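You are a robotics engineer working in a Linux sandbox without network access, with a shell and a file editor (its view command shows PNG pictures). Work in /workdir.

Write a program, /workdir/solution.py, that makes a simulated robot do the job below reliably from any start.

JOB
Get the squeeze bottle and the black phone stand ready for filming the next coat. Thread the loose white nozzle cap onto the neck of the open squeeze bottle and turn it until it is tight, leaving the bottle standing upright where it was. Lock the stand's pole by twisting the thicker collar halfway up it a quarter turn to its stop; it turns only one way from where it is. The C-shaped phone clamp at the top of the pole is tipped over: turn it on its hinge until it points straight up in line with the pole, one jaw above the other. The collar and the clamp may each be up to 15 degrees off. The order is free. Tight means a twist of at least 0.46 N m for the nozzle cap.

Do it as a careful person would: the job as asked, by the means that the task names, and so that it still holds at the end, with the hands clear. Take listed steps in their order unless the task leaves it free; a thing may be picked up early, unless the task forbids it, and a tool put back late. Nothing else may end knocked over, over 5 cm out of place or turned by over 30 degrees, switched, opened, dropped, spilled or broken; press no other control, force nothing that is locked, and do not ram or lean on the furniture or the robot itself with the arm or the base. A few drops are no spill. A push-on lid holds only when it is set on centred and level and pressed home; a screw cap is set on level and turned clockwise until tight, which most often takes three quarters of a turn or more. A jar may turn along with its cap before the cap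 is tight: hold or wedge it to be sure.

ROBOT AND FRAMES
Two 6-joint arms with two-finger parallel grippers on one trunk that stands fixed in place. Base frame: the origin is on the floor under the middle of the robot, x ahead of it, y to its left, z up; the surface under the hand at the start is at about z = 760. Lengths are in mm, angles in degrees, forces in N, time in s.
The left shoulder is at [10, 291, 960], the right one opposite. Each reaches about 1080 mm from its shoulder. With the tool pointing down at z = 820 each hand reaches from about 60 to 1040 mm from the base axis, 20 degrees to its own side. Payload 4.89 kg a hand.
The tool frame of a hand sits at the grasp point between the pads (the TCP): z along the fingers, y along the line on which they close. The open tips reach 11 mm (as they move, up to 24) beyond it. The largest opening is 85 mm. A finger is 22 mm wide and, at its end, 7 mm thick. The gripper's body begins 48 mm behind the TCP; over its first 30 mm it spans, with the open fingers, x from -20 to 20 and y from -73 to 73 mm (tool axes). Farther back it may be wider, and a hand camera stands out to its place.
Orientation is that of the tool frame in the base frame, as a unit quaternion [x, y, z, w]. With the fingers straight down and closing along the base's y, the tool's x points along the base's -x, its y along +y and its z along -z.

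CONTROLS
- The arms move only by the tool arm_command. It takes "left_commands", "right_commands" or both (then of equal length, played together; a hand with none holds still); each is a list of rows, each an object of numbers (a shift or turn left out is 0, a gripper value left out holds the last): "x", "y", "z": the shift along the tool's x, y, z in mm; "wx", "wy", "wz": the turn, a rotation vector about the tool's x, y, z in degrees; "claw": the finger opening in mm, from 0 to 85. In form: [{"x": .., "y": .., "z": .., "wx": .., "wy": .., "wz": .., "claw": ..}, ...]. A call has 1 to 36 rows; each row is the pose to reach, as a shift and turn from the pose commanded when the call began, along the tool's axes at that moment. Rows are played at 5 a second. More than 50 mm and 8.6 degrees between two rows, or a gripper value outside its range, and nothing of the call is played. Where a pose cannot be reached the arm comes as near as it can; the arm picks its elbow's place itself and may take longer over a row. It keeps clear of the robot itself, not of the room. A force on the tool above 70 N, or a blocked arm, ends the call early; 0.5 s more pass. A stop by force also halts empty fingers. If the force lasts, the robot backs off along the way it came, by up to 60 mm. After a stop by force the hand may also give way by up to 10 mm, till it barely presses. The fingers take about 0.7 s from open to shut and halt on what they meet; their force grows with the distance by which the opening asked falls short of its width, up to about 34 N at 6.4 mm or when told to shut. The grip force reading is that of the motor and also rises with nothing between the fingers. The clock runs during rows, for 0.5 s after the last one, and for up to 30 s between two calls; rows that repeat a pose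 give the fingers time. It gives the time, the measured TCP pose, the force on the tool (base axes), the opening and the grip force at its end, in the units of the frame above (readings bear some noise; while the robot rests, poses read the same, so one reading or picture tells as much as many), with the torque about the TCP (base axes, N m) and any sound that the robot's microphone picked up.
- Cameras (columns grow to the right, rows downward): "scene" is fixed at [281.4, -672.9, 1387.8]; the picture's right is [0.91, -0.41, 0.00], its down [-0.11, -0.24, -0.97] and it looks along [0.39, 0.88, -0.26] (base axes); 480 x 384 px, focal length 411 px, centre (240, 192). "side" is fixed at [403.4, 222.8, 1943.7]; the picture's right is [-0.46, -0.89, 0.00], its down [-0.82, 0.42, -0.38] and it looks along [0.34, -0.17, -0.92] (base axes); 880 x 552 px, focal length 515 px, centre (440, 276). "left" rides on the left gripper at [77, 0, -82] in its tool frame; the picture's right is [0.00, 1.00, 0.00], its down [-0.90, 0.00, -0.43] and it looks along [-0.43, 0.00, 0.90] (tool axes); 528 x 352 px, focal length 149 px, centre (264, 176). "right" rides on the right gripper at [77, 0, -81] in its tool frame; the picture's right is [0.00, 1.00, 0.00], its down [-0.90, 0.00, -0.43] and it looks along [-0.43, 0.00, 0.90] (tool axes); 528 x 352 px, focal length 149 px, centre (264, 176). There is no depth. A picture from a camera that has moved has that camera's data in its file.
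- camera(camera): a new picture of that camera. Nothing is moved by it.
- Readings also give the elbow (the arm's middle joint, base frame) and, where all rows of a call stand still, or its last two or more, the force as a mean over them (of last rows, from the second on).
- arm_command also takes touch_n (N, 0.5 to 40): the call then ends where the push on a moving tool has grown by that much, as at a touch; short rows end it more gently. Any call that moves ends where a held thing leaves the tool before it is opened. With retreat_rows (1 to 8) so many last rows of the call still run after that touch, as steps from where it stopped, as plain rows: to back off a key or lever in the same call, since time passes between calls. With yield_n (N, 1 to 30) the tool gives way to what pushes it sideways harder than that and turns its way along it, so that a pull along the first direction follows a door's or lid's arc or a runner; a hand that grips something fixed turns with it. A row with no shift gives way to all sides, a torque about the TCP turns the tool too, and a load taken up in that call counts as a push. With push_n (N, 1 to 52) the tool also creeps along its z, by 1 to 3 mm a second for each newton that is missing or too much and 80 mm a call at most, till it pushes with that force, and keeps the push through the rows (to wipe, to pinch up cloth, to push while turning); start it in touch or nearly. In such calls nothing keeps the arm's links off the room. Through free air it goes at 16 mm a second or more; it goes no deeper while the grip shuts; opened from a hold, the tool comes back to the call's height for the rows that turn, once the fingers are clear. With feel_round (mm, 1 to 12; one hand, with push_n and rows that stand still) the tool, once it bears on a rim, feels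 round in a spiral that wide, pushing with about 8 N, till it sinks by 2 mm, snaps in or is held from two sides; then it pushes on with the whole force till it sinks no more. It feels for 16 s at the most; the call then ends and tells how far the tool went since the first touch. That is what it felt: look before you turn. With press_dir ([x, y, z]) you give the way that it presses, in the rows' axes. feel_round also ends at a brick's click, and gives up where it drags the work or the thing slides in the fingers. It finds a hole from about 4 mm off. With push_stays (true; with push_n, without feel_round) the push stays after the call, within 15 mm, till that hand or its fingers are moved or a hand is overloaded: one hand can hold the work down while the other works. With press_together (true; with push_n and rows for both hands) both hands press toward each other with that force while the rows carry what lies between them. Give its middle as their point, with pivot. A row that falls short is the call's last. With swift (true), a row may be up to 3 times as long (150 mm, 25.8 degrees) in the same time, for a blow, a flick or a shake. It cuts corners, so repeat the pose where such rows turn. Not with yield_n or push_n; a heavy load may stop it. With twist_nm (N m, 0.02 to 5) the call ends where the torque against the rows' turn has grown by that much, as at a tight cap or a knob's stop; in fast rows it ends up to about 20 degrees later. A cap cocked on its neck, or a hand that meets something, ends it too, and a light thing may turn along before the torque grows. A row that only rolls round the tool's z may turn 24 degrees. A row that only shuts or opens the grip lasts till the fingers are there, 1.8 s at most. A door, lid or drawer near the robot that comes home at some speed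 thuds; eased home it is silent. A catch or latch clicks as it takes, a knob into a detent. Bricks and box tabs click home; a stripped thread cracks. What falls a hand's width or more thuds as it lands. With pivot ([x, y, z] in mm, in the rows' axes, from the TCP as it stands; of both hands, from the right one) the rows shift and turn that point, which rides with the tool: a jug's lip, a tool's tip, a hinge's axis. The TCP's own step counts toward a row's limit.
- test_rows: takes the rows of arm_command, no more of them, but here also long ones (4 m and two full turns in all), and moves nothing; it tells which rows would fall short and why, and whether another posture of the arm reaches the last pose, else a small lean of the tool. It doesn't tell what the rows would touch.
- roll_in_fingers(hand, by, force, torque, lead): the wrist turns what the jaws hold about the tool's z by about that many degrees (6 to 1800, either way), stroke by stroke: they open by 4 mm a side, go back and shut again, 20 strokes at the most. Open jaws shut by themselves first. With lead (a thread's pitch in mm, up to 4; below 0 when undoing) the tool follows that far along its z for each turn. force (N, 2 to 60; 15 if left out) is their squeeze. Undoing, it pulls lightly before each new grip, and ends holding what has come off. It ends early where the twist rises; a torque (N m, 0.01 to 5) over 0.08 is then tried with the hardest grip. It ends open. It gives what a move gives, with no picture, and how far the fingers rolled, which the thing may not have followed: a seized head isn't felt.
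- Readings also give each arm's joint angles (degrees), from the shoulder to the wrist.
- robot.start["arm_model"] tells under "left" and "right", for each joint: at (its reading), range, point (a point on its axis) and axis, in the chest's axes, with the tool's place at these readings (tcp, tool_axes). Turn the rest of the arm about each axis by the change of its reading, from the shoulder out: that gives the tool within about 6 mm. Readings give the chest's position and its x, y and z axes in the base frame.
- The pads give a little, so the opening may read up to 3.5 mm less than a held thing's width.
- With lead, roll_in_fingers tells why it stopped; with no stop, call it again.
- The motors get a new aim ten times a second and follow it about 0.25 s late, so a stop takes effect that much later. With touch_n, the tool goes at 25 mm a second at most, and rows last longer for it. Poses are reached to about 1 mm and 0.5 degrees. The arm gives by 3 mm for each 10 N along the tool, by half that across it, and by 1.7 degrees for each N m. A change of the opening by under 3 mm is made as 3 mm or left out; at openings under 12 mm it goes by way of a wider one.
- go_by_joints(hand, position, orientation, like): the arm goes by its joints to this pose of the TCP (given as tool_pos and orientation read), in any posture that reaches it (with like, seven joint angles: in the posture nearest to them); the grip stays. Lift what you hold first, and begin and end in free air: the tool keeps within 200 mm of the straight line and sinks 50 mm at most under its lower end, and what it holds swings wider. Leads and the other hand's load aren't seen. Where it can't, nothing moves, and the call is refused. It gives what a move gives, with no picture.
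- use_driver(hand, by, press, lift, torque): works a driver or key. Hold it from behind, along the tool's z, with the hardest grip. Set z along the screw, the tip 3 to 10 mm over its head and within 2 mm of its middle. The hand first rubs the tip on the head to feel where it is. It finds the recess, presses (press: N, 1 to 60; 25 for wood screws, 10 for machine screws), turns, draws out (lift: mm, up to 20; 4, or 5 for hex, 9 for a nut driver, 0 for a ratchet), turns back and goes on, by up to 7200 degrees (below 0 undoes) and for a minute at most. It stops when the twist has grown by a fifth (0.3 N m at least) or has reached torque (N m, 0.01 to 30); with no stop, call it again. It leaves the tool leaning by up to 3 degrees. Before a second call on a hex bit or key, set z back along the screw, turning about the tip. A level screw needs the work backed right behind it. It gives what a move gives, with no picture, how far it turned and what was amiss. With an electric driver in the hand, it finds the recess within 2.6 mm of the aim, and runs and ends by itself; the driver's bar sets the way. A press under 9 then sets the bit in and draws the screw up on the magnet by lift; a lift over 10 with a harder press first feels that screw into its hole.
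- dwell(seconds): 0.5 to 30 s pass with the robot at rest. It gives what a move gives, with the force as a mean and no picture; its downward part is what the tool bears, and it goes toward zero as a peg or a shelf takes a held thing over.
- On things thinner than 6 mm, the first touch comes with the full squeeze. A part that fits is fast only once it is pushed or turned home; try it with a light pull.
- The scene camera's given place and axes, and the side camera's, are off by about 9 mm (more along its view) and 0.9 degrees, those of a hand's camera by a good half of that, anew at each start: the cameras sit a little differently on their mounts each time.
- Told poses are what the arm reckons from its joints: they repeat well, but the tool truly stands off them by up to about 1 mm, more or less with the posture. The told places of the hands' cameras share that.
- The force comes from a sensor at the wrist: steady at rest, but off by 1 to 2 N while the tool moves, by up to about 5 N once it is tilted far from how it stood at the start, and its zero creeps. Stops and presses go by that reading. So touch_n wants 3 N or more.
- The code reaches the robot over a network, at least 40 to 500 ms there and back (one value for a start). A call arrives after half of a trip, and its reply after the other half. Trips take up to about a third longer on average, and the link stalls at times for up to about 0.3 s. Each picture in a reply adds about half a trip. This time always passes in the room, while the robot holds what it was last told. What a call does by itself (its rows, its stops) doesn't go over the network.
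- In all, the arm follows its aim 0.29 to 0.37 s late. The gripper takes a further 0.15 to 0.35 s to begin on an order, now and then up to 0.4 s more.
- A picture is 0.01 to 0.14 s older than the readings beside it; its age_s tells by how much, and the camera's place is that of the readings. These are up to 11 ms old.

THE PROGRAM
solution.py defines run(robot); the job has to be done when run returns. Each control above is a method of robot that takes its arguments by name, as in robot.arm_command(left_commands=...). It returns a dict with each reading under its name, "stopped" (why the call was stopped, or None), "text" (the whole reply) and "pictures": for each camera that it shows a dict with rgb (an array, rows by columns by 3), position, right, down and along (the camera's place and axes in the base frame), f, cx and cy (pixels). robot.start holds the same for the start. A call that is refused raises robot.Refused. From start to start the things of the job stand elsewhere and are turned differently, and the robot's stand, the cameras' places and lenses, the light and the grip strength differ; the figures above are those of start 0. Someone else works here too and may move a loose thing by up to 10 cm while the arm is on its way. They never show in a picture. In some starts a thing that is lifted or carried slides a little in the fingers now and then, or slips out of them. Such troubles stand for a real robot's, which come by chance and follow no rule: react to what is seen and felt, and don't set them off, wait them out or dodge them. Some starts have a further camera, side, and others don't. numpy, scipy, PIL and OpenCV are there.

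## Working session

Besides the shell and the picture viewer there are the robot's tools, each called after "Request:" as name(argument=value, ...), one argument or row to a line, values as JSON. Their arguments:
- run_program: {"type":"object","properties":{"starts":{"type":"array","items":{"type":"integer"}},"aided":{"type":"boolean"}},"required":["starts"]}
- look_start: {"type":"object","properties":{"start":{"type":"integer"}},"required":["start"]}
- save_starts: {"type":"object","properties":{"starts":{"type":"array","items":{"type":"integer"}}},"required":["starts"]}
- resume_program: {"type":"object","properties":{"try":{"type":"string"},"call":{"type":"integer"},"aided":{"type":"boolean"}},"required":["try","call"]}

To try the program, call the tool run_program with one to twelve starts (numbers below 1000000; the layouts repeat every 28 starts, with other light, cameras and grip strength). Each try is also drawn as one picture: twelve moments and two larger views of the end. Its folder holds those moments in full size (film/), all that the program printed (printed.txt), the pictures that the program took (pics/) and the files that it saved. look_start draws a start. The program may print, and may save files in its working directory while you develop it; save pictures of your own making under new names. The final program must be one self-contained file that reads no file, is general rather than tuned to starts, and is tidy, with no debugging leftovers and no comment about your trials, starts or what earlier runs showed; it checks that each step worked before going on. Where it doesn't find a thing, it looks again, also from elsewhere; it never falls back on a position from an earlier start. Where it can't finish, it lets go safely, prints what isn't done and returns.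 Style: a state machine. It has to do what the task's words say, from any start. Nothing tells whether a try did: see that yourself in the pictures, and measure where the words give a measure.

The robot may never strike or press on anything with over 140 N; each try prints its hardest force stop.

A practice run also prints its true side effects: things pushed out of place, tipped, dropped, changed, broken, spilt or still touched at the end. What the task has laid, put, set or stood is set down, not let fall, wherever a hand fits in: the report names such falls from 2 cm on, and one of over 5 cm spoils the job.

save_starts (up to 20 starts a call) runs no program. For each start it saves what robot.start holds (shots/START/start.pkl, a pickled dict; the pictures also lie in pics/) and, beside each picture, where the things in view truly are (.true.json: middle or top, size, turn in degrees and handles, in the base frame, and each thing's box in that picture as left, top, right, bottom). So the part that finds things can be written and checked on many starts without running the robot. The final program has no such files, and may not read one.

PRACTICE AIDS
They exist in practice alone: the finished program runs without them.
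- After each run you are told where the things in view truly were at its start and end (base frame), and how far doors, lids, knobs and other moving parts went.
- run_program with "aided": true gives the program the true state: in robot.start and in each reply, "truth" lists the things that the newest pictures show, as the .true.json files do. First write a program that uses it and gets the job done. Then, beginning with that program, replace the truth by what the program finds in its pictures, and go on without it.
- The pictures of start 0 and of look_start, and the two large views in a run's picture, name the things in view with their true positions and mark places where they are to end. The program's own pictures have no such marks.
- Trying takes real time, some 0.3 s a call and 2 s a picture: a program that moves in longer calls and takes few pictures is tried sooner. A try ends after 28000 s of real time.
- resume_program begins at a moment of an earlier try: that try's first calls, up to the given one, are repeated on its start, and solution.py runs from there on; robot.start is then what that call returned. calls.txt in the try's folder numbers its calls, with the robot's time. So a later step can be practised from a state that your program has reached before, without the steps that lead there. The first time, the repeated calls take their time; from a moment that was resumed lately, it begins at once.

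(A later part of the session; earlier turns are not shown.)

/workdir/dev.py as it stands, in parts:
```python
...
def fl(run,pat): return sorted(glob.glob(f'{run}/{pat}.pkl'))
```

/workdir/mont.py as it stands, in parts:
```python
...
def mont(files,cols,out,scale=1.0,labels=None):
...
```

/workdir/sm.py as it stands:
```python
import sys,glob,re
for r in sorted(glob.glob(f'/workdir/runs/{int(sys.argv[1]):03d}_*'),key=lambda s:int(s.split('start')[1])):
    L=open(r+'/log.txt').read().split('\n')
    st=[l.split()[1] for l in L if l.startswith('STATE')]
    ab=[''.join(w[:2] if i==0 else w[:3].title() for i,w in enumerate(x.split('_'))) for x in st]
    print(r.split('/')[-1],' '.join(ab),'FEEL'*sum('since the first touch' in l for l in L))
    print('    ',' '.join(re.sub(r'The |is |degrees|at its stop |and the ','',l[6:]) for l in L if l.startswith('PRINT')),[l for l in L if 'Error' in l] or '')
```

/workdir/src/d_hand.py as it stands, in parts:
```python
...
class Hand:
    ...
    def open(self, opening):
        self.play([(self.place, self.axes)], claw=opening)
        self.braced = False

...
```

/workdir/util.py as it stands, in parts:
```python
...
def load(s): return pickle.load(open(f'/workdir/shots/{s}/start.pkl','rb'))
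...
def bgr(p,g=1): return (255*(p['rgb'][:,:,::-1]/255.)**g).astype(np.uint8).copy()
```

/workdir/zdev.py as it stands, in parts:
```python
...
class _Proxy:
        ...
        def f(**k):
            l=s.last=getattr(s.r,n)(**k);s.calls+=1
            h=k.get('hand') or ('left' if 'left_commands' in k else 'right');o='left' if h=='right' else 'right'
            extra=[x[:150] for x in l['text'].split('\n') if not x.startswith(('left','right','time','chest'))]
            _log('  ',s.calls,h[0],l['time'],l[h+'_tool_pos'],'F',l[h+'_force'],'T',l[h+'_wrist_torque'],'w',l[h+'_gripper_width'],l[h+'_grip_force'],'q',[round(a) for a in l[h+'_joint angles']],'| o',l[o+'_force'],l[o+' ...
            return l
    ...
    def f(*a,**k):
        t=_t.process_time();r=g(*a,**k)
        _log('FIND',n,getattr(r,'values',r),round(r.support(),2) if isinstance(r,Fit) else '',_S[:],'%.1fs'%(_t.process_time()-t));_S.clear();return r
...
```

Request:
run_program(
  starts=[4,5,6,8,9,10,16,26,27,23],
  aided=true,
)

```text
start 4: the program ran to its end; ended at 200 s after 101 calls; force stops 0; side effects: none; picture: runs/012_start4/film.png
truly, at the start (base frame, mm): squeeze bottle middle [654.0, 154.0, 842.0], turned 88.0 degrees; stand twist clutch middle [862.0, 53.0, 971.0], turned to 90.0 degrees (shut 0.0, open 90.0); phone holder middle [880.0, 64.0, 1189.0], turned to 80.0 degrees (shut 0.0, open 80.0)
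truly, at the end (base frame, mm): squeeze bottle middle [654.0, 152.0, 842.0], turned 82.0 degrees; stand twist clutch middle [862.0, 52.0, 971.0], turned to 1.6 degrees (shut 0.0, open 90.0); phone holder middle [860.0, 64.0, 1207.0], turned to 0.1 degrees (shut 0.0, open 80.0); bottle tip cap middle [660.0, 179.0, 944.0], turned to 72.6 degrees (shut 0.0, open 100.0); clear cup lid middle [713.0, 283.0, 933.0], turned -90.0 degrees; stand pole middle [862.0, 52.0, 1013.0], slid to -0.0 (shut 0.0, open 130.0); nozzle cap middle [654.0, 152.0, 935.0], turned -87.0 degrees; phone holder jaw middle [860.0, 69.0, 1243.0], slid to -0.0 (shut 0.0, open 28.0); crumpled paper scrap middle [726.0, 251.0, 889.0], turned -29.0 degrees; crumpled paper scrap middle [701.0, 249.0, 888.0], turned -118.0 degrees; crumpled paper scrap middle [682.0, 269.0, 891.0], turned -8.0 degrees; crumpled paper scrap middle [742.0, 267.0, 888.0], turned -20.0 degrees; crumpled paper scrap middle [685.0, 290.0, 891.0], turned -54.0 degrees; crumpled paper scrap middle [701.0, 305.0, 892.0], turned 116.0 degrees; crumpled paper scrap middle [689.0, 259.0, 878.0], turned -124.0 degrees; crumpled paper scrap middle [714.0, 247.0, 875.0], turned 99.0 degrees
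truly, parts that move: stand twist clutch turns from 0 (shut) to 90 (open) degrees: 90 at the start, 1.4 to 90 on the way, 1.6 at the end; phone holder turns from 0 (shut) to 80 (open) degrees: 80 at the start, -0 to 80 on the way, 0.1 at the end; left turner arm turns from 0 (shut) to 360 (open) degrees: 0 at the start, 0 to 0 on the way, 0 at the end; right turner arm turns from 0 (shut) to 360 (open) degrees: -0 at the start, -0 to -0 on the way, -0 at the end; bottle tip cap turns from 0 (shut) to 100 (open) degrees: 72 at the start, 72 to 72.6 on the way, 72.6 at the end; stand pole slides from 0 (shut) to 130 (open) mm: 0.1 at the start, 0 to 0.1 on the way, -0 at the end; phone holder jaw slides from 0 (shut) to 28 (open) mm: -0 at the start, -0 to -0 on the way, -0 at the end; heat gun button slides from 0 (shut) to 2 (open) mm: -0 at the start, -0 to -0 on the way, -0 at the end
The cap is tight: 0.73 N m after 358 degrees, 3.3 mm down.
The collar is at its stop after 92 degrees, and the clamp is 1 degrees off the pole.

start 5: the program ran to its end; ended at 238 s after 97 calls; force stops 0; side effects: none; picture: runs/012_start5/film.png
truly, at the start (base frame, mm): squeeze bottle middle [573.0, 254.0, 842.0], turned -173.0 degrees; stand twist clutch middle [862.0, 53.0, 971.0], turned to 90.0 degrees (shut 0.0, open 90.0); phone holder middle [880.0, 64.0, 1189.0], turned to 80.0 degrees (shut 0.0, open 80.0)
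truly, at the end (base frame, mm): squeeze bottle middle [573.0, 257.0, 842.0], turned -176.0 degrees; stand twist clutch middle [860.0, 54.0, 971.0], turned to 1.5 degrees (shut 0.0, open 90.0); phone holder middle [857.0, 65.0, 1209.0], turned to 0.0 degrees (shut 0.0, open 80.0); clear cup lid middle [713.0, 283.0, 933.0], turned -90.0 degrees; stand pole middle [859.0, 54.0, 1015.0], slid to 2.2 (shut 0.0, open 130.0); phone holder jaw middle [857.0, 70.0, 1245.0], slid to -0.0 (shut 0.0, open 28.0); bottle tip cap middle [578.0, 284.0, 944.0], turned to 72.7 degrees (shut 0.0, open 100.0); nozzle cap middle [573.0, 257.0, 935.0], turned -87.0 degrees; crumpled paper scrap middle [701.0, 249.0, 888.0], turned -118.0 degrees; crumpled paper scrap middle [726.0, 251.0, 889.0], turned -29.0 degrees; crumpled paper scrap middle [742.0, 267.0, 888.0], turned -20.0 degrees; crumpled paper scrap middle [685.0, 290.0, 891.0], turned -54.0 degrees; crumpled paper scrap middle [701.0, 305.0, 892.0], turned 116.0 degrees; crumpled paper scrap middle [714.0, 247.0, 875.0], turned 99.0 degrees; crumpled paper scrap middle [725.0, 308.0, 888.0], turned -142.0 degrees; crumpled paper scrap middle [736.0, 256.0, 874.0], turned 176.0 degrees
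truly, parts that move: stand twist clutch turns from 0 (shut) to 90 (open) degrees: 90 at the start, 1.5 to 90 on the way, 1.5 at the end; phone holder turns from 0 (shut) to 80 (open) degrees: 80 at the start, -0 to 80 on the way, 0 at the end; bottle tip cap turns from 0 (shut) to 100 (open) degrees: 72 at the start, 72 to 72.7 on the way, 72.7 at the end; left turner arm turns from 0 (shut) to 360 (open) degrees: 0 at the start, 0 to 0 on the way, 0 at the end; right turner arm turns from 0 (shut) to 360 (open) degrees: -0 at the start, -0 to -0 on the way, -0 at the end; stand pole slides from 0 (shut) to 130 (open) mm: 0.1 at the start, -0 to 2.3 on the way, 2.2 at the end; phone holder jaw slides from 0 (shut) to 28 (open) mm: -0 at the start, -0 to -0 on the way, -0 at the end; heat gun button slides from 0 (shut) to 2 (open) mm: -0 at the start, -0 to -0 on the way, -0 at the end
The cap is tight: 0.76 N m after 359 degrees, 2.5 mm down.
The collar is at its stop after 91 degrees, and the clamp is 0 degrees off the pole.

start 6: the program ran to its end; ended at 206 s after 97 calls; force stops 0; side effects: none; picture: runs/012_start6/film.png
truly, at the start (base frame, mm): squeeze bottle middle [693.0, 119.0, 842.0], turned -49.0 degrees; stand twist clutch middle [862.0, 53.0, 971.0], turned to 90.0 degrees (shut 0.0, open 90.0); phone holder middle [880.0, 64.0, 1189.0], turned to 80.0 degrees (shut 0.0, open 80.0)
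truly, at the end (base frame, mm): squeeze bottle middle [693.0, 119.0, 842.0], turned -49.0 degrees; stand twist clutch middle [861.0, 53.0, 971.0], turned to 0.5 degrees (shut 0.0, open 90.0); phone holder middle [858.0, 65.0, 1207.0], turned to 0.1 degrees (shut 0.0, open 80.0); bottle tip cap middle [698.0, 146.0, 944.0], turned to 72.6 degrees (shut 0.0, open 100.0); clear cup lid middle [713.0, 283.0, 933.0], turned -90.0 degrees; stand pole middle [860.0, 53.0, 1013.0], slid to -0.0 (shut 0.0, open 130.0); phone holder jaw middle [858.0, 70.0, 1243.0], slid to -0.0 (shut 0.0, open 28.0); nozzle cap middle [693.0, 119.0, 935.0], turned -86.0 degrees; crumpled paper scrap middle [726.0, 251.0, 889.0], turned -29.0 degrees; crumpled paper scrap middle [701.0, 249.0, 888.0], turned -118.0 degrees; crumpled paper scrap middle [682.0, 269.0, 891.0], turned -8.0 degrees; crumpled paper scrap middle [742.0, 267.0, 888.0], turned -20.0 degrees; crumpled paper scrap middle [685.0, 290.0, 891.0], turned -54.0 degrees; crumpled paper scrap middle [701.0, 305.0, 892.0], turned 116.0 degrees; crumpled paper scrap middle [725.0, 308.0, 888.0], turned -142.0 degrees; crumpled paper scrap middle [745.0, 282.0, 878.0], turned -160.0 degrees
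truly, parts that move: stand twist clutch turns from 0 (shut) to 90 (open) degrees: 90 at the start, 0.2 to 90 on the way, 0.5 at the end; phone holder turns from 0 (shut) to 80 (open) degrees: 80 at the start, -0 to 80 on the way, 0.1 at the end; bottle tip cap turns from 0 (shut) to 100 (open) degrees: 72 at the start, 72 to 72.6 on the way, 72.6 at the end; left turner arm turns from 0 (shut) to 360 (open) degrees: 0 at the start, 0 to 0 on the way, 0 at the end; right turner arm turns from 0 (shut) to 360 (open) degrees: -0 at the start, -0 to -0 on the way, -0 at the end; stand pole slides from 0 (shut) to 130 (open) mm: 0.1 at the start, -0 to 0.4 on the way, -0 at the end; phone holder jaw slides from 0 (shut) to 28 (open) mm: -0 at the start, -0 to -0 on the way, -0 at the end; heat gun button slides from 0 (shut) to 2 (open) mm: -0 at the start, -0 to -0 on the way, -0 at the end
The cap is tight: 0.80 N m after 358 degrees, 2.8 mm down.
The collar is at its stop after 92 degrees, and the clamp is 1 degrees off the pole.

start 8: the program ran to its end; ended at 207 s after 95 calls; force stops 0; side effects: none; picture: runs/012_start8/film.png
truly, at the start (base frame, mm): squeeze bottle middle [578.0, 192.0, 842.0], turned 144.0 degrees; stand twist clutch middle [862.0, 53.0, 971.0], turned to 90.0 degrees (shut 0.0, open 90.0); phone holder middle [880.0, 64.0, 1189.0], turned to 80.0 degrees (shut 0.0, open 80.0)
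truly, at the end (base frame, mm): squeeze bottle middle [578.0, 191.0, 842.0], turned 143.0 degrees; stand twist clutch middle [862.0, 52.0, 971.0], turned to 0.4 degrees (shut 0.0, open 90.0); phone holder middle [860.0, 63.0, 1207.0], turned to 0.6 degrees (shut 0.0, open 80.0); clear cup lid middle [713.0, 283.0, 933.0], turned -90.0 degrees; stand pole middle [861.0, 52.0, 1013.0], slid to 0.2 (shut 0.0, open 130.0); phone holder jaw middle [860.0, 69.0, 1243.0], slid to -0.0 (shut 0.0, open 28.0); bottle tip cap middle [581.0, 219.0, 944.0], turned to 72.6 degrees (shut 0.0, open 100.0); nozzle cap middle [578.0, 191.0, 935.0], turned -82.0 degrees; crumpled paper scrap middle [726.0, 251.0, 889.0], turned -29.0 degrees; crumpled paper scrap middle [701.0, 249.0, 888.0], turned -118.0 degrees; crumpled paper scrap middle [682.0, 269.0, 891.0], turned -8.0 degrees; crumpled paper scrap middle [742.0, 267.0, 888.0], turned -20.0 degrees; crumpled paper scrap middle [685.0, 290.0, 891.0], turned -54.0 degrees; crumpled paper scrap middle [701.0, 305.0, 892.0], turned 116.0 degrees; crumpled paper scrap middle [714.0, 247.0, 875.0], turned 99.0 degrees; crumpled paper scrap middle [725.0, 308.0, 888.0], turned -142.0 degrees
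truly, parts that move: stand twist clutch turns from 0 (shut) to 90 (open) degrees: 90 at the start, 0.2 to 90 on the way, 0.4 at the end; phone holder turns from 0 (shut) to 80 (open) degrees: 80 at the start, 0.3 to 80 on the way, 0.6 at the end; bottle tip cap turns from 0 (shut) to 100 (open) degrees: 72 at the start, 72 to 72.6 on the way, 72.6 at the end; left turner arm turns from 0 (shut) to 360 (open) degrees: 0 at the start, 0 to 0 on the way, 0 at the end; right turner arm turns from 0 (shut) to 360 (open) degrees: -0 at the start, -0 to -0 on the way, -0 at the end; stand pole slides from 0 (shut) to 130 (open) mm: 0.1 at the start, 0 to 0.5 on the way, 0.2 at the end; phone holder jaw slides from 0 (shut) to 28 (open) mm: -0 at the start, -0 to -0 on the way, -0 at the end; heat gun button slides from 0 (shut) to 2 (open) mm: -0 at the start, -0 to -0 on the way, -0 at the end
The cap is tight: 0.75 N m after 354 degrees, 3.5 mm down.
The collar is at its stop after 92 degrees, and the clamp is 0 degrees off the pole.

start 9: the program ran to its end; ended at 229 s after 104 calls; force stops 0; side effects: none; picture: runs/012_start9/film.png
truly, at the start (base frame, mm): squeeze bottle middle [620.0, 155.0, 842.0], turned -38.0 degrees; stand twist clutch middle [862.0, 53.0, 971.0], turned to 90.0 degrees (shut 0.0, open 90.0); phone holder middle [880.0, 64.0, 1189.0], turned to 80.0 degrees (shut 0.0, open 80.0)
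truly, at the end (base frame, mm): squeeze bottle middle [620.0, 155.0, 842.0], turned -39.0 degrees; stand twist clutch middle [861.0, 52.0, 971.0], turned to 1.3 degrees (shut 0.0, open 90.0); phone holder middle [858.0, 64.0, 1207.0], turned to -0.0 degrees (shut 0.0, open 80.0); bottle tip cap middle [623.0, 182.0, 944.0], turned to 72.7 degrees (shut 0.0, open 100.0); clear cup lid middle [713.0, 283.0, 933.0], turned -90.0 degrees; stand pole middle [860.0, 52.0, 1013.0], slid to -0.0 (shut 0.0, open 130.0); phone holder jaw middle [858.0, 69.0, 1243.0], slid to -0.0 (shut 0.0, open 28.0); nozzle cap middle [620.0, 155.0, 935.0], turned -82.0 degrees; crumpled paper scrap middle [726.0, 251.0, 889.0], turned -29.0 degrees; crumpled paper scrap middle [742.0, 267.0, 888.0], turned -20.0 degrees; crumpled paper scrap middle [685.0, 290.0, 891.0], turned -54.0 degrees; crumpled paper scrap middle [701.0, 305.0, 892.0], turned 116.0 degrees; crumpled paper scrap middle [725.0, 308.0, 888.0], turned -142.0 degrees; crumpled paper scrap middle [745.0, 282.0, 878.0], turned -160.0 degrees; crumpled paper scrap middle [714.0, 281.0, 869.0], turned 163.0 degrees; crumpled paper scrap middle [736.0, 302.0, 875.0], turned 160.0 degrees
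truly, parts that move: stand twist clutch turns from 0 (shut) to 90 (open) degrees: 90 at the start, 0.8 to 90 on the way, 1.3 at the end; phone holder turns from 0 (shut) to 80 (open) degrees: 80 at the start, -0 to 80 on the way, -0 at the end; bottle tip cap turns from 0 (shut) to 100 (open) degrees: 72 at the start, 72 to 72.7 on the way, 72.7 at the end; left turner arm turns from 0 (shut) to 360 (open) degrees: 0 at the start, 0 to 0 on the way, 0 at the end; right turner arm turns from 0 (shut) to 360 (open) degrees: -0 at the start, -0 to -0 on the way, -0 at the end; stand pole slides from 0 (shut) to 130 (open) mm: 0.1 at the start, -0 to 0.1 on the way, -0 at the end; phone holder jaw slides from 0 (shut) to 28 (open) mm: -0 at the start, -0 to -0 on the way, -0 at the end; heat gun button slides from 0 (shut) to 2 (open) mm: -0 at the start, -0 to -0 on the way, -0 at the end
The cap is tight: 0.74 N m after 354 degrees, 3.3 mm down.
The collar is at its stop after 92 degrees, and the clamp is 1 degrees off the pole.

start 10: the program ran to its end; ended at 225 s after 100 calls; force stops 0; side effects: none; picture: runs/012_start10/film.png
truly, at the start (base frame, mm): squeeze bottle middle [593.0, 96.0, 842.0], turned 119.0 degrees; stand twist clutch middle [862.0, 53.0, 971.0], turned to 90.0 degrees (shut 0.0, open 90.0); phone holder middle [880.0, 64.0, 1189.0], turned to 80.0 degrees (shut 0.0, open 80.0)
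truly, at the end (base frame, mm): squeeze bottle middle [593.0, 96.0, 842.0], turned 118.0 degrees; stand twist clutch middle [862.0, 52.0, 971.0], turned to 1.3 degrees (shut 0.0, open 90.0); phone holder middle [859.0, 64.0, 1209.0], turned to 0.0 degrees (shut 0.0, open 80.0); clear cup lid middle [713.0, 283.0, 933.0], turned -90.0 degrees; stand pole middle [861.0, 52.0, 1014.0], slid to 1.9 (shut 0.0, open 130.0); phone holder jaw middle [859.0, 69.0, 1245.0], slid to -0.0 (shut 0.0, open 28.0); bottle tip cap middle [597.0, 123.0, 944.0], turned to 72.6 degrees (shut 0.0, open 100.0); crumpled paper scrap middle [726.0, 251.0, 889.0], turned -29.0 degrees; crumpled paper scrap middle [701.0, 249.0, 888.0], turned -118.0 degrees; crumpled paper scrap middle [682.0, 269.0, 891.0], turned -8.0 degrees; crumpled paper scrap middle [742.0, 267.0, 888.0], turned -20.0 degrees; crumpled paper scrap middle [685.0, 290.0, 891.0], turned -54.0 degrees; crumpled paper scrap middle [701.0, 305.0, 892.0], turned 116.0 degrees; nozzle cap middle [593.0, 96.0, 935.0], turned -84.0 degrees; crumpled paper scrap middle [725.0, 308.0, 888.0], turned -142.0 degrees; crumpled paper scrap middle [745.0, 282.0, 878.0], turned -160.0 degrees
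truly, parts that move: stand twist clutch turns from 0 (shut) to 90 (open) degrees: 90 at the start, 1.1 to 90 on the way, 1.3 at the end; phone holder turns from 0 (shut) to 80 (open) degrees: 80 at the start, -0 to 80 on the way, 0 at the end; bottle tip cap turns from 0 (shut) to 100 (open) degrees: 72 at the start, 72 to 72.6 on the way, 72.6 at the end; left turner arm turns from 0 (shut) to 360 (open) degrees: 0 at the start, 0 to 0 on the way, 0 at the end; right turner arm turns from 0 (shut) to 360 (open) degrees: -0 at the start, -0 to -0 on the way, -0 at the end; stand pole slides from 0 (shut) to 130 (open) mm: 0.1 at the start, 0 to 2.1 on the way, 1.9 at the end; phone holder jaw slides from 0 (shut) to 28 (open) mm: -0 at the start, -0 to -0 on the way, -0 at the end; heat gun button slides from 0 (shut) to 2 (open) mm: -0 at the start, -0 to -0 on the way, -0 at the end
The cap is tight: 0.70 N m after 354 degrees, 3.4 mm down.
The collar is at its stop after 91 degrees, and the clamp is 0 degrees off the pole.

start 16: the program ran to its end; ended at 222 s after 102 calls; force stops 0; side effects: none; picture: runs/012_start16/film.png
truly, at the start (base frame, mm): squeeze bottle middle [612.0, 193.0, 842.0], turned -166.0 degrees; stand twist clutch middle [862.0, 3.0, 971.0], turned to 90.0 degrees (shut 0.0, open 90.0); phone holder middle [880.0, 14.0, 1189.0], turned to 80.0 degrees (shut 0.0, open 80.0)
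truly, at the end (base frame, mm): squeeze bottle middle [611.0, 192.0, 842.0], turned -176.0 degrees; stand twist clutch middle [861.0, 2.0, 971.0], turned to 0.1 degrees (shut 0.0, open 90.0); phone holder middle [859.0, 14.0, 1207.0], turned to 0.2 degrees (shut 0.0, open 80.0); clear cup lid middle [713.0, 233.0, 933.0], turned -90.0 degrees; bottle tip cap middle [620.0, 218.0, 944.0], turned to 72.6 degrees (shut 0.0, open 100.0); stand pole middle [861.0, 3.0, 1013.0], slid to 0.0 (shut 0.0, open 130.0); phone holder jaw middle [859.0, 19.0, 1243.0], slid to -0.0 (shut 0.0, open 28.0); nozzle cap middle [611.0, 192.0, 935.0], turned -93.0 degrees; crumpled paper scrap middle [726.0, 201.0, 889.0], turned -29.0 degrees; crumpled paper scrap middle [701.0, 199.0, 888.0], turned -118.0 degrees; crumpled paper scrap middle [682.0, 219.0, 891.0], turned -8.0 degrees; crumpled paper scrap middle [742.0, 217.0, 888.0], turned -20.0 degrees; crumpled paper scrap middle [685.0, 240.0, 891.0], turned -54.0 degrees; crumpled paper scrap middle [689.0, 209.0, 878.0], turned -124.0 degrees; crumpled paper scrap middle [714.0, 197.0, 875.0], turned 99.0 degrees; crumpled paper scrap middle [736.0, 206.0, 874.0], turned 176.0 degrees
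truly, parts that move: stand twist clutch turns from 0 (shut) to 90 (open) degrees: 90 at the start, -0 to 90 on the way, 0.1 at the end; phone holder turns from 0 (shut) to 80 (open) degrees: 80 at the start, -0 to 80 on the way, 0.2 at the end; left turner arm turns from 0 (shut) to 360 (open) degrees: 0 at the start, 0 to 0 on the way, 0 at the end; right turner arm turns from 0 (shut) to 360 (open) degrees: -0 at the start, -0 to -0 on the way, -0 at the end; bottle tip cap turns from 0 (shut) to 100 (open) degrees: 72 at the start, 72 to 72.6 on the way, 72.6 at the end; stand pole slides from 0 (shut) to 130 (open) mm: 0.1 at the start, 0 to 0.1 on the way, 0 at the end; phone holder jaw slides from 0 (shut) to 28 (open) mm: -0 at the start, -0 to -0 on the way, -0 at the end
The cap is tight: 0.80 N m after 366 degrees, 2.8 mm down.
The collar is at its stop after 117 degrees, and the clamp is 0 degrees off the pole.

start 26: the program ran to its end; ended at 195 s after 97 calls; force stops 0; side effects: none; picture: runs/012_start26/film.png
truly, at the start (base frame, mm): squeeze bottle middle [691.0, 172.0, 842.0], turned -107.0 degrees; stand twist clutch middle [862.0, 53.0, 971.0], turned to 90.0 degrees (shut 0.0, open 90.0); phone holder middle [880.0, 64.0, 1189.0], turned to 80.0 degrees (shut 0.0, open 80.0)
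truly, at the end (base frame, mm): squeeze bottle middle [692.0, 171.0, 842.0], turned -108.0 degrees; stand twist clutch middle [863.0, 52.0, 971.0], turned to 0.8 degrees (shut 0.0, open 90.0); phone holder middle [860.0, 63.0, 1209.0], turned to 0.0 degrees (shut 0.0, open 80.0); bottle tip cap middle [696.0, 198.0, 944.0], turned to 72.6 degrees (shut 0.0, open 100.0); nozzle cap middle [692.0, 171.0, 935.0], turned -85.0 degrees; clear cup lid middle [713.0, 283.0, 933.0], turned -90.0 degrees; stand pole middle [862.0, 52.0, 1014.0], slid to 1.9 (shut 0.0, open 130.0); phone holder jaw middle [860.0, 69.0, 1244.0], slid to -0.0 (shut 0.0, open 28.0); crumpled paper scrap middle [726.0, 251.0, 889.0], turned -29.0 degrees; crumpled paper scrap middle [701.0, 249.0, 888.0], turned -118.0 degrees; crumpled paper scrap middle [682.0, 269.0, 891.0], turned -8.0 degrees; crumpled paper scrap middle [742.0, 267.0, 888.0], turned -20.0 degrees; crumpled paper scrap middle [685.0, 290.0, 891.0], turned -54.0 degrees; crumpled paper scrap middle [701.0, 305.0, 892.0], turned 116.0 degrees; crumpled paper scrap middle [689.0, 259.0, 878.0], turned -124.0 degrees; crumpled paper scrap middle [725.0, 308.0, 888.0], turned -142.0 degrees
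truly, parts that move: stand twist clutch turns from 0 (shut) to 90 (open) degrees: 90 at the start, 0.8 to 90 on the way, 0.8 at the end; phone holder turns from 0 (shut) to 80 (open) degrees: 80 at the start, -0 to 80 on the way, 0 at the end; bottle tip cap turns from 0 (shut) to 100 (open) degrees: 72 at the start, 72 to 72.6 on the way, 72.6 at the end; left turner arm turns from 0 (shut) to 360 (open) degrees: 0 at the start, 0 to 0 on the way, 0 at the end; right turner arm turns from 0 (shut) to 360 (open) degrees: -0 at the start, -0 to -0 on the way, -0 at the end; stand pole slides from 0 (shut) to 130 (open) mm: 0.1 at the start, -0 to 2 on the way, 1.9 at the end; phone holder jaw slides from 0 (shut) to 28 (open) mm: -0 at the start, -0 to -0 on the way, -0 at the end; heat gun button slides from 0 (shut) to 2 (open) mm: -0 at the start, -0 to -0 on the way, -0 at the end
The cap is tight: 0.78 N m after 358 degrees, 2.6 mm down.
The collar is at its stop after 92 degrees, and the clamp is 1 degrees off the pole.

start 27: the program ran to its end; ended at 177 s after 117 calls; force stops 0; side effects: none; picture: runs/012_start27/film.png
truly, at the start (base frame, mm): squeeze bottle middle [611.0, 275.0, 842.0], turned -99.0 degrees; stand twist clutch middle [862.0, 3.0, 971.0], turned to 90.0 degrees (shut 0.0, open 90.0); phone holder middle [880.0, 14.0, 1189.0], turned to 80.0 degrees (shut 0.0, open 80.0)
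truly, at the end (base frame, mm): squeeze bottle middle [611.0, 275.0, 842.0], turned -99.0 degrees; stand twist clutch middle [862.0, 3.0, 971.0], turned to 90.0 degrees (shut 0.0, open 90.0); phone holder middle [880.0, 14.0, 1189.0], turned to 80.0 degrees (shut 0.0, open 80.0); stand pole middle [861.0, 3.0, 1013.0], slid to 0.1 (shut 0.0, open 130.0); clear cup lid middle [713.0, 233.0, 933.0], turned -90.0 degrees; phone holder jaw middle [915.0, 19.0, 1195.0], slid to -0.0 (shut 0.0, open 28.0); crumpled paper scrap middle [726.0, 201.0, 889.0], turned -29.0 degrees; crumpled paper scrap middle [701.0, 200.0, 888.0], turned -118.0 degrees; crumpled paper scrap middle [682.0, 219.0, 891.0], turned -8.0 degrees; crumpled paper scrap middle [742.0, 218.0, 888.0], turned -20.0 degrees; crumpled paper scrap middle [685.0, 240.0, 891.0], turned -54.0 degrees; crumpled paper scrap middle [701.0, 255.0, 892.0], turned 116.0 degrees; crumpled paper scrap middle [725.0, 258.0, 888.0], turned -142.0 degrees; crumpled paper scrap middle [745.0, 233.0, 878.0], turned -160.0 degrees; crumpled paper scrap middle [714.0, 231.0, 869.0], turned 163.0 degrees; crumpled paper scrap middle [736.0, 252.0, 875.0], turned 160.0 degrees
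truly, parts that move: stand twist clutch turns from 0 (shut) to 90 (open) degrees: 90 at the start, 90 to 90 on the way, 90 at the end; phone holder turns from 0 (shut) to 80 (open) degrees: 80 at the start, 80 to 80 on the way, 80 at the end; bottle tip cap turns from 0 (shut) to 100 (open) degrees: 72 at the start, 72 to 72 on the way, 72 at the end; left turner arm turns from 0 (shut) to 360 (open) degrees: 0 at the start, 0 to 0 on the way, 0 at the end; right turner arm turns from 0 (shut) to 360 (open) degrees: -0 at the start, -0 to -0 on the way, -0 at the end; stand pole slides from 0 (shut) to 130 (open) mm: 0.1 at the start, 0.1 to 0.1 on the way, 0.1 at the end; phone holder jaw slides from 0 (shut) to 28 (open) mm: -0 at the start, -0 to -0 on the way, -0 at the end
Not done: the nozzle cap is not known to be tight on the bottle (FIND_CAP: too many attempts).
Not done: the collar is not locked and the clamp is not known to be upright (FIND_STAND: too many attempts).

start 23: the program ran to its end; ended at 206 s after 104 calls; force stops 0; side effects: squeeze bottle/cap tipped; picture: runs/012_start23/film.png
truly, at the start (base frame, mm): squeeze bottle middle [715.0, 91.0, 842.0], turned -89.0 degrees; stand twist clutch middle [862.0, 3.0, 971.0], turned to 90.0 degrees (shut 0.0, open 90.0); phone holder middle [880.0, 14.0, 1189.0], turned to 80.0 degrees (shut 0.0, open 80.0)
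truly, at the end (base frame, mm): squeeze bottle middle [715.0, 91.0, 842.0], turned -89.0 degrees; stand twist clutch middle [862.0, 2.0, 971.0], turned to 0.0 degrees (shut 0.0, open 90.0); phone holder middle [860.0, 14.0, 1209.0], turned to 0.7 degrees (shut 0.0, open 80.0); clear cup lid middle [713.0, 233.0, 933.0], turned -90.0 degrees; stand pole middle [861.0, 2.0, 1014.0], slid to 1.9 (shut 0.0, open 130.0); phone holder jaw middle [860.0, 19.0, 1244.0], slid to -0.0 (shut 0.0, open 28.0); crumpled paper scrap middle [726.0, 201.0, 889.0], turned -29.0 degrees; crumpled paper scrap middle [701.0, 199.0, 888.0], turned -118.0 degrees; crumpled paper scrap middle [682.0, 219.0, 891.0], turned -8.0 degrees; crumpled paper scrap middle [742.0, 217.0, 888.0], turned -20.0 degrees; crumpled paper scrap middle [685.0, 240.0, 891.0], turned -54.0 degrees; crumpled paper scrap middle [701.0, 255.0, 892.0], turned 116.0 degrees; crumpled paper scrap middle [689.0, 209.0, 878.0], turned -124.0 degrees; crumpled paper scrap middle [725.0, 258.0, 888.0], turned -142.0 degrees; crumpled paper scrap middle [745.0, 232.0, 878.0], turned -160.0 degrees; crumpled paper scrap middle [691.0, 252.0, 878.0], turned -167.0 degrees
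truly, parts that move: stand twist clutch turns from 0 (shut) to 90 (open) degrees: 90 at the start, 0 to 90 on the way, 0 at the end; phone holder turns from 0 (shut) to 80 (open) degrees: 80 at the start, 0.2 to 80 on the way, 0.7 at the end; left turner arm turns from 0 (shut) to 360 (open) degrees: 0 at the start, 0 to 0 on the way, 0 at the end; right turner arm turns from 0 (shut) to 360 (open) degrees: -0 at the start, -0 to -0 on the way, -0 at the end; bottle tip cap turns from 0 (shut) to 100 (open) degrees: 72 at the start, 72 to 73.3 on the way, 73.3 at the end; stand pole slides from 0 (shut) to 130 (open) mm: 0.1 at the start, 0 to 2.2 on the way, 1.9 at the end; phone holder jaw slides from 0 (shut) to 28 (open) mm: -0 at the start, -0 to -0 on the way, -0 at the end; heat gun button slides from 0 (shut) to 2 (open) mm: -0 at the start, -0 to -0 on the way, -0 at the end
Not done: the nozzle cap is not known to be tight on the bottle (FIND_CAP: the nozzle cap was not found).
The collar is at its stop after 88 degrees, and the clamp is 2 degrees off the pole.
```

```bash
cd /workdir; python sm.py 12; grep -E "FIND|STATE" runs/012_start27/log.txt | head -14 | cut -c1-150; echo; sed -n '/STATE lift_cap/,/STATE face_stand/p' runs/012_start23/log.txt | cut -c1-250 | head -40
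```

```text
012_start4 fiCap piCap liCap fiBot hoBot seCap scCap scCap reCap scCap tiCap reBot faSta fiSta viSta hoCol hoCla raCla loCol loCol loCol reSta viSta FEEL
     cap tight: 0.73 N m after 358 ,3.3 mm down. collar after 92 ,clamp 1  off the pole. 
012_start5 fiCap piCap liCap fiBot hoBot seCap scCap scCap reCap scCap tiCap reBot faSta fiSta viSta hoCol hoCla raCla loCol loCol loCol reSta viSta FEEL
     cap tight: 0.76 N m after 359 ,2.5 mm down. collar after 91 ,clamp 0  off the pole. 
012_start6 fiCap piCap liCap fiBot hoBot seCap scCap scCap reCap scCap tiCap reBot faSta fiSta viSta hoCol hoCla raCla loCol loCol loCol reSta viSta FEEL
     cap tight: 0.80 N m after 358 ,2.8 mm down. collar after 92 ,clamp 1  off the pole. 
012_start8 fiCap piCap liCap fiBot hoBot seCap scCap scCap reCap scCap tiCap reBot faSta fiSta viSta hoCol hoCla raCla loCol loCol loCol reSta viSta 
     cap tight: 0.75 N m after 354 ,3.5 mm down. collar after 92 ,clamp 0  off the pole. 
012_start9 fiCap piCap liCap fiBot hoBot seCap scCap scCap reCap scCap tiCap reBot faSta fiSta viSta hoCol hoCla raCla loCol loCol loCol reSta viSta FEEL
     cap tight: 0.74 N m after 354 ,3.3 mm down. collar after 92 ,clamp 1  off the pole. 
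012_start10 fiCap piCap liCap fiBot hoBot seCap scCap scCap reCap scCap tiCap reBot faSta fiSta viSta hoCol hoCla raCla loCol loCol loCol reSta viSta FEEL
     cap tight: 0.70 N m after 354 ,3.4 mm down. collar after 91 ,clamp 0  off the pole. 
012_start16 fiCap piCap liCap fiBot hoBot seCap scCap scCap reCap scCap tiCap reBot faSta fiSta viSta hoCol hoCla raCla loCol loCol loCol loCol reSta viSta 
     cap tight: 0.80 N m after 366 ,2.8 mm down. collar after 117 ,clamp 0  off the pole. 
012_start23 fiCap piCap liCap fiCap faSta fiSta viSta hoCol hoCla raCla loCol loCol loCol reSta viSta fiSta viSta fiSta viSta fiSta viSta fiSta viSta fiSta viSta 
     Not done: the nozzle cap not known to be tight on the bottle (FIND_CAP: the nozzle cap was not found). collar after 88 ,clamp 2  off the pole. 
012_start26 fiCap piCap liCap fiBot hoBot seCap scCap scCap reCap scCap tiCap reBot faSta fiSta viSta hoCol hoCla raCla loCol loCol loCol reSta viSta FEEL
     cap tight: 0.78 N m after 358 ,2.6 mm down. collar after 92 ,clamp 1  off the pole. 
012_start27 fiCap piCap fiCap piCap fiCap piCap fiCap piCap fiCap piCap fiCap piCap fiCap piCap faSta fiSta viSta fiSta viSta fiSta viSta fiSta viSta fiSta viSta fiSta viSta fiSta viSta 
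     Not done: the nozzle cap not known to be tight on the bottle (FIND_CAP: too many attempts). Not done: the collar not locked clamp not known to be upright (FIND_STAND: too many attempts). 
FIND fit_mount [-5.8 -5.   2.9  0.  -0.  -0. ] 0.37 [] 0.1s
FIND fit_mount [-7.3 -6.4 -1.1  0.  -0.   0. ] 0.39 [] 0.1s
FIND fit_mount [-5.3 -3.6  4.2  0.  -0.  -0.1] 0.39 [] 0.1s
FIND fit_mount [ 7.2  0.  -7.   0.   0.  -0. ] 0.77 [] 0.1s
FIND fit_mount [ 6.8 -0.1 -6.2 -0.   0.   0. ] 0.78 [] 0.1s
FIND fit_mount [ 6.7  0.3 -6.7  0.   0.   0. ] 0.79 [] 0.1s
STATE find_cap
FIND find_cap (array([439.4, -9.1,760. ]),75.0)  [0.94,0.38,0.32] 0.3s
STATE pick_cap
FIND find_cap None  [0.65,0.27,0.15] 0.1s
STATE find_cap
FIND find_cap (array([445.4,-20.3,760. ]),69.0)  [0.71,0.61,0.23] 0.4s
STATE pick_cap
FIND find_cap None  [0.58,0.25,0.05] 0.0s

STATE lift_cap
PIC 06_l_lift_cap [([450,0,784],-90,0),([715,91,842],-89,0)] [([862,3,971],90.0),([859,3,1186],80.0)]
   20 l 38.6 [450.2,0.4,1010.6] F [-0.1,-0.9,-0.7] T [0.12,-0.02,-0.02] w 42.0 44.3 q [34,12,0,97,108,90,123] | o [0.1,0.7,0.5] -0.19 85.2 
   21 l 40.7 [440.9,156.2,1010] F [0.1,-0.8,-0.3] T [0.13,0.01,0.02] w 2.0 1.9 q [18,-4,0,114,110,89,106] | o [0,0.4,0.3] -0.16 85.2 ['heard: thud','stopped in row 7 (left hand): the held thing left the tool; the commanded pose is now the measured on
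   22 l 41.8 [440.9,156.3,1010] F [-0.2,-1.1,-0.4] T [0.15,-0.03,0.01] w 0.0 33.3 q [18,-4,0,114,110,89,107] | o [-0.2,0.5,0.3] -0.18 85.2 
STATE find_cap
   23 r 43.4 [450,-219.9,1020.3] F [-0.7,0.5,0.9] T [-0.13,0.14,-0.21] w 85.2 0.2 q [-19,-24,0,150,35,-41,0] | o [0.2,-0.9,-0.5] 0.01 0.0 
   24 r 45.1 [450.2,-219.7,1099.5] F [-0.8,0,0.4] T [-0.08,0.06,-0.17] w 85.2 0.0 q [-19,-32,0,140,17,-41,0] | o [-0.1,-1.1,-0.6] 0.01 0.0 
   25 l 47.0 [440.9,156.3,1010] F [0.2,-1,-0.5] T [0.13,0.02,0.01] w 85.2 0.1 q [18,-4,0,114,110,89,107] | o [-0.9,0.4,0.4] -0.22 85.2 
   26 l 48.3 [441.2,156.4,1020] F [-0.4,-1,-0.6] T [0.14,-0.05,-0.01] w 85.2 0.1 q [18,-4,0,112,109,89,107] | o [-0.8,0.4,0.3] -0.21 85.2 
   27 l 51.4 [479.9,220.5,1019.7] F [-0.5,-1.3,-0.3] T [0.19,-0.08,0] w 85.2 0.0 q [9,-4,0,112,108,90,38] | o [-0.4,0,0.6] -0.14 85.2 
PIC 07_l_find_cap [([450,0,784],-90,0),([715,91,842],-89,0)] [([862,3,971],90.0),([859,3,1186],80.0)]
FIND find_cap None  [0.21,0.43,0.4] 0.4s
FIND find_cap None  [0.45,0.39,0.37] 0.1s
   29 l 54.6 [599.7,119.7,1020.1] F [-0.6,-0.3,-0.2] T [0.05,-0.07,0.01] w 85.2 0.2 q [17,17,0,88,105,90,17] | o [-0.8,-0.1,0.6] -0.16 85.2 
PIC 08_l_find_cap [([450,0,784],-90,0),([715,91,842],-89,0)] [([862,3,971],90.0),([859,3,1186],80.0)]
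FIND find_cap None  [0.25,0.29,0.34] 0.4s
FIND find_cap None  [0.19,0.25,0.32] 0.2s
   31 l 58.5 [399.8,-19.6,1020.6] F [-0.4,-0.9,0] T [0.16,-0.05,0] w 85.2 0.1 q [38,9,0,99,107,90,98] | o [-0.6,0,0.7] -0.15 85.2 
PIC 09_l_find_cap [([325,-159,774],-32,118),([715,91,842],-89,0)] [([862,3,971],90.0),([859,3,1186],80.0)]
FIND find_cap None  [0.28,0.47,0.37] 0.5s
FIND find_cap None  [0.25,0.5,0.35] 0.2s
   33 l 62.6 [490.7,39.2,1020.1] F [-0.7,-0.9,0.4] T [0.09,-0.09,0] w 85.2 0.1 q [28,12,0,96,107,90,28] | o [-0.5,0.4,0.7] -0.18 85.2 
PIC 10_l_find_cap [([325,-159,774],-32,118),([715,91,842],-89,0)] [([862,3,971],90.0),([859,3,1186],80.0)]
FIND find_cap None  [0.33,0.33,0.33] 0.6s
FIND find_cap None  [0.29,0.33,0.33] 0.4s
PRINT Not done: the nozzle cap is not known to be tight on the bottle (FIND_CAP: the nozzle cap was not found).
   35 l 65.7 [490.7,39.1,1020] F [-0.9,-1,0.4] T [0.11,-0.13,0] w 56.4 0.0 q [28,12,0,96,107,90,28] | o [-0.6,0.4,0.5] -0.19 85.2 
   36 l 67.0 [490.7,39.2,1030.3] F [-0.3,-0.2,-0.3] T [0.03,-0.04,-0.02] w 56.4 0.0 q [28,11,0,94,105,90,28] | o [-0.3,0.2,0.5] -0.15 85.2 
   37 r 68.7 [450.5,-219.8,1020.5] F [-0.6,0.3,0.7] T [-0.12,0.11,-0.18] w 85.2 0.1 q [-19,-24,0,150,35,-41,0] | o [-0.6,-0.3,-0.3] 0.0 56.4 
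   38 r 70.4 [450.1,-220.3,1099.4] F [-0.5,0.5,0.5] T [-0.08,0.08,-0.2] w 85.2 0.0 q [-19,-33,0,140,18,-41,1] | o [-0.7,-0.3,-0.2] 0.0 56.4 
STATE face_stand
```

```bash
cd /workdir && cat > t1.py <<'E'
from dev import *
fs=fl('runs/012_start27','0[1-4]*')+fl('runs/012_start23','*_l_*')[3:11]
mont([bgr(pickle.load(open(f,'rb'))) for f in fs],3,'v/a.png',1,[f[9:] for f in fs])
E
python t1.py
```

```text
(no output)
```

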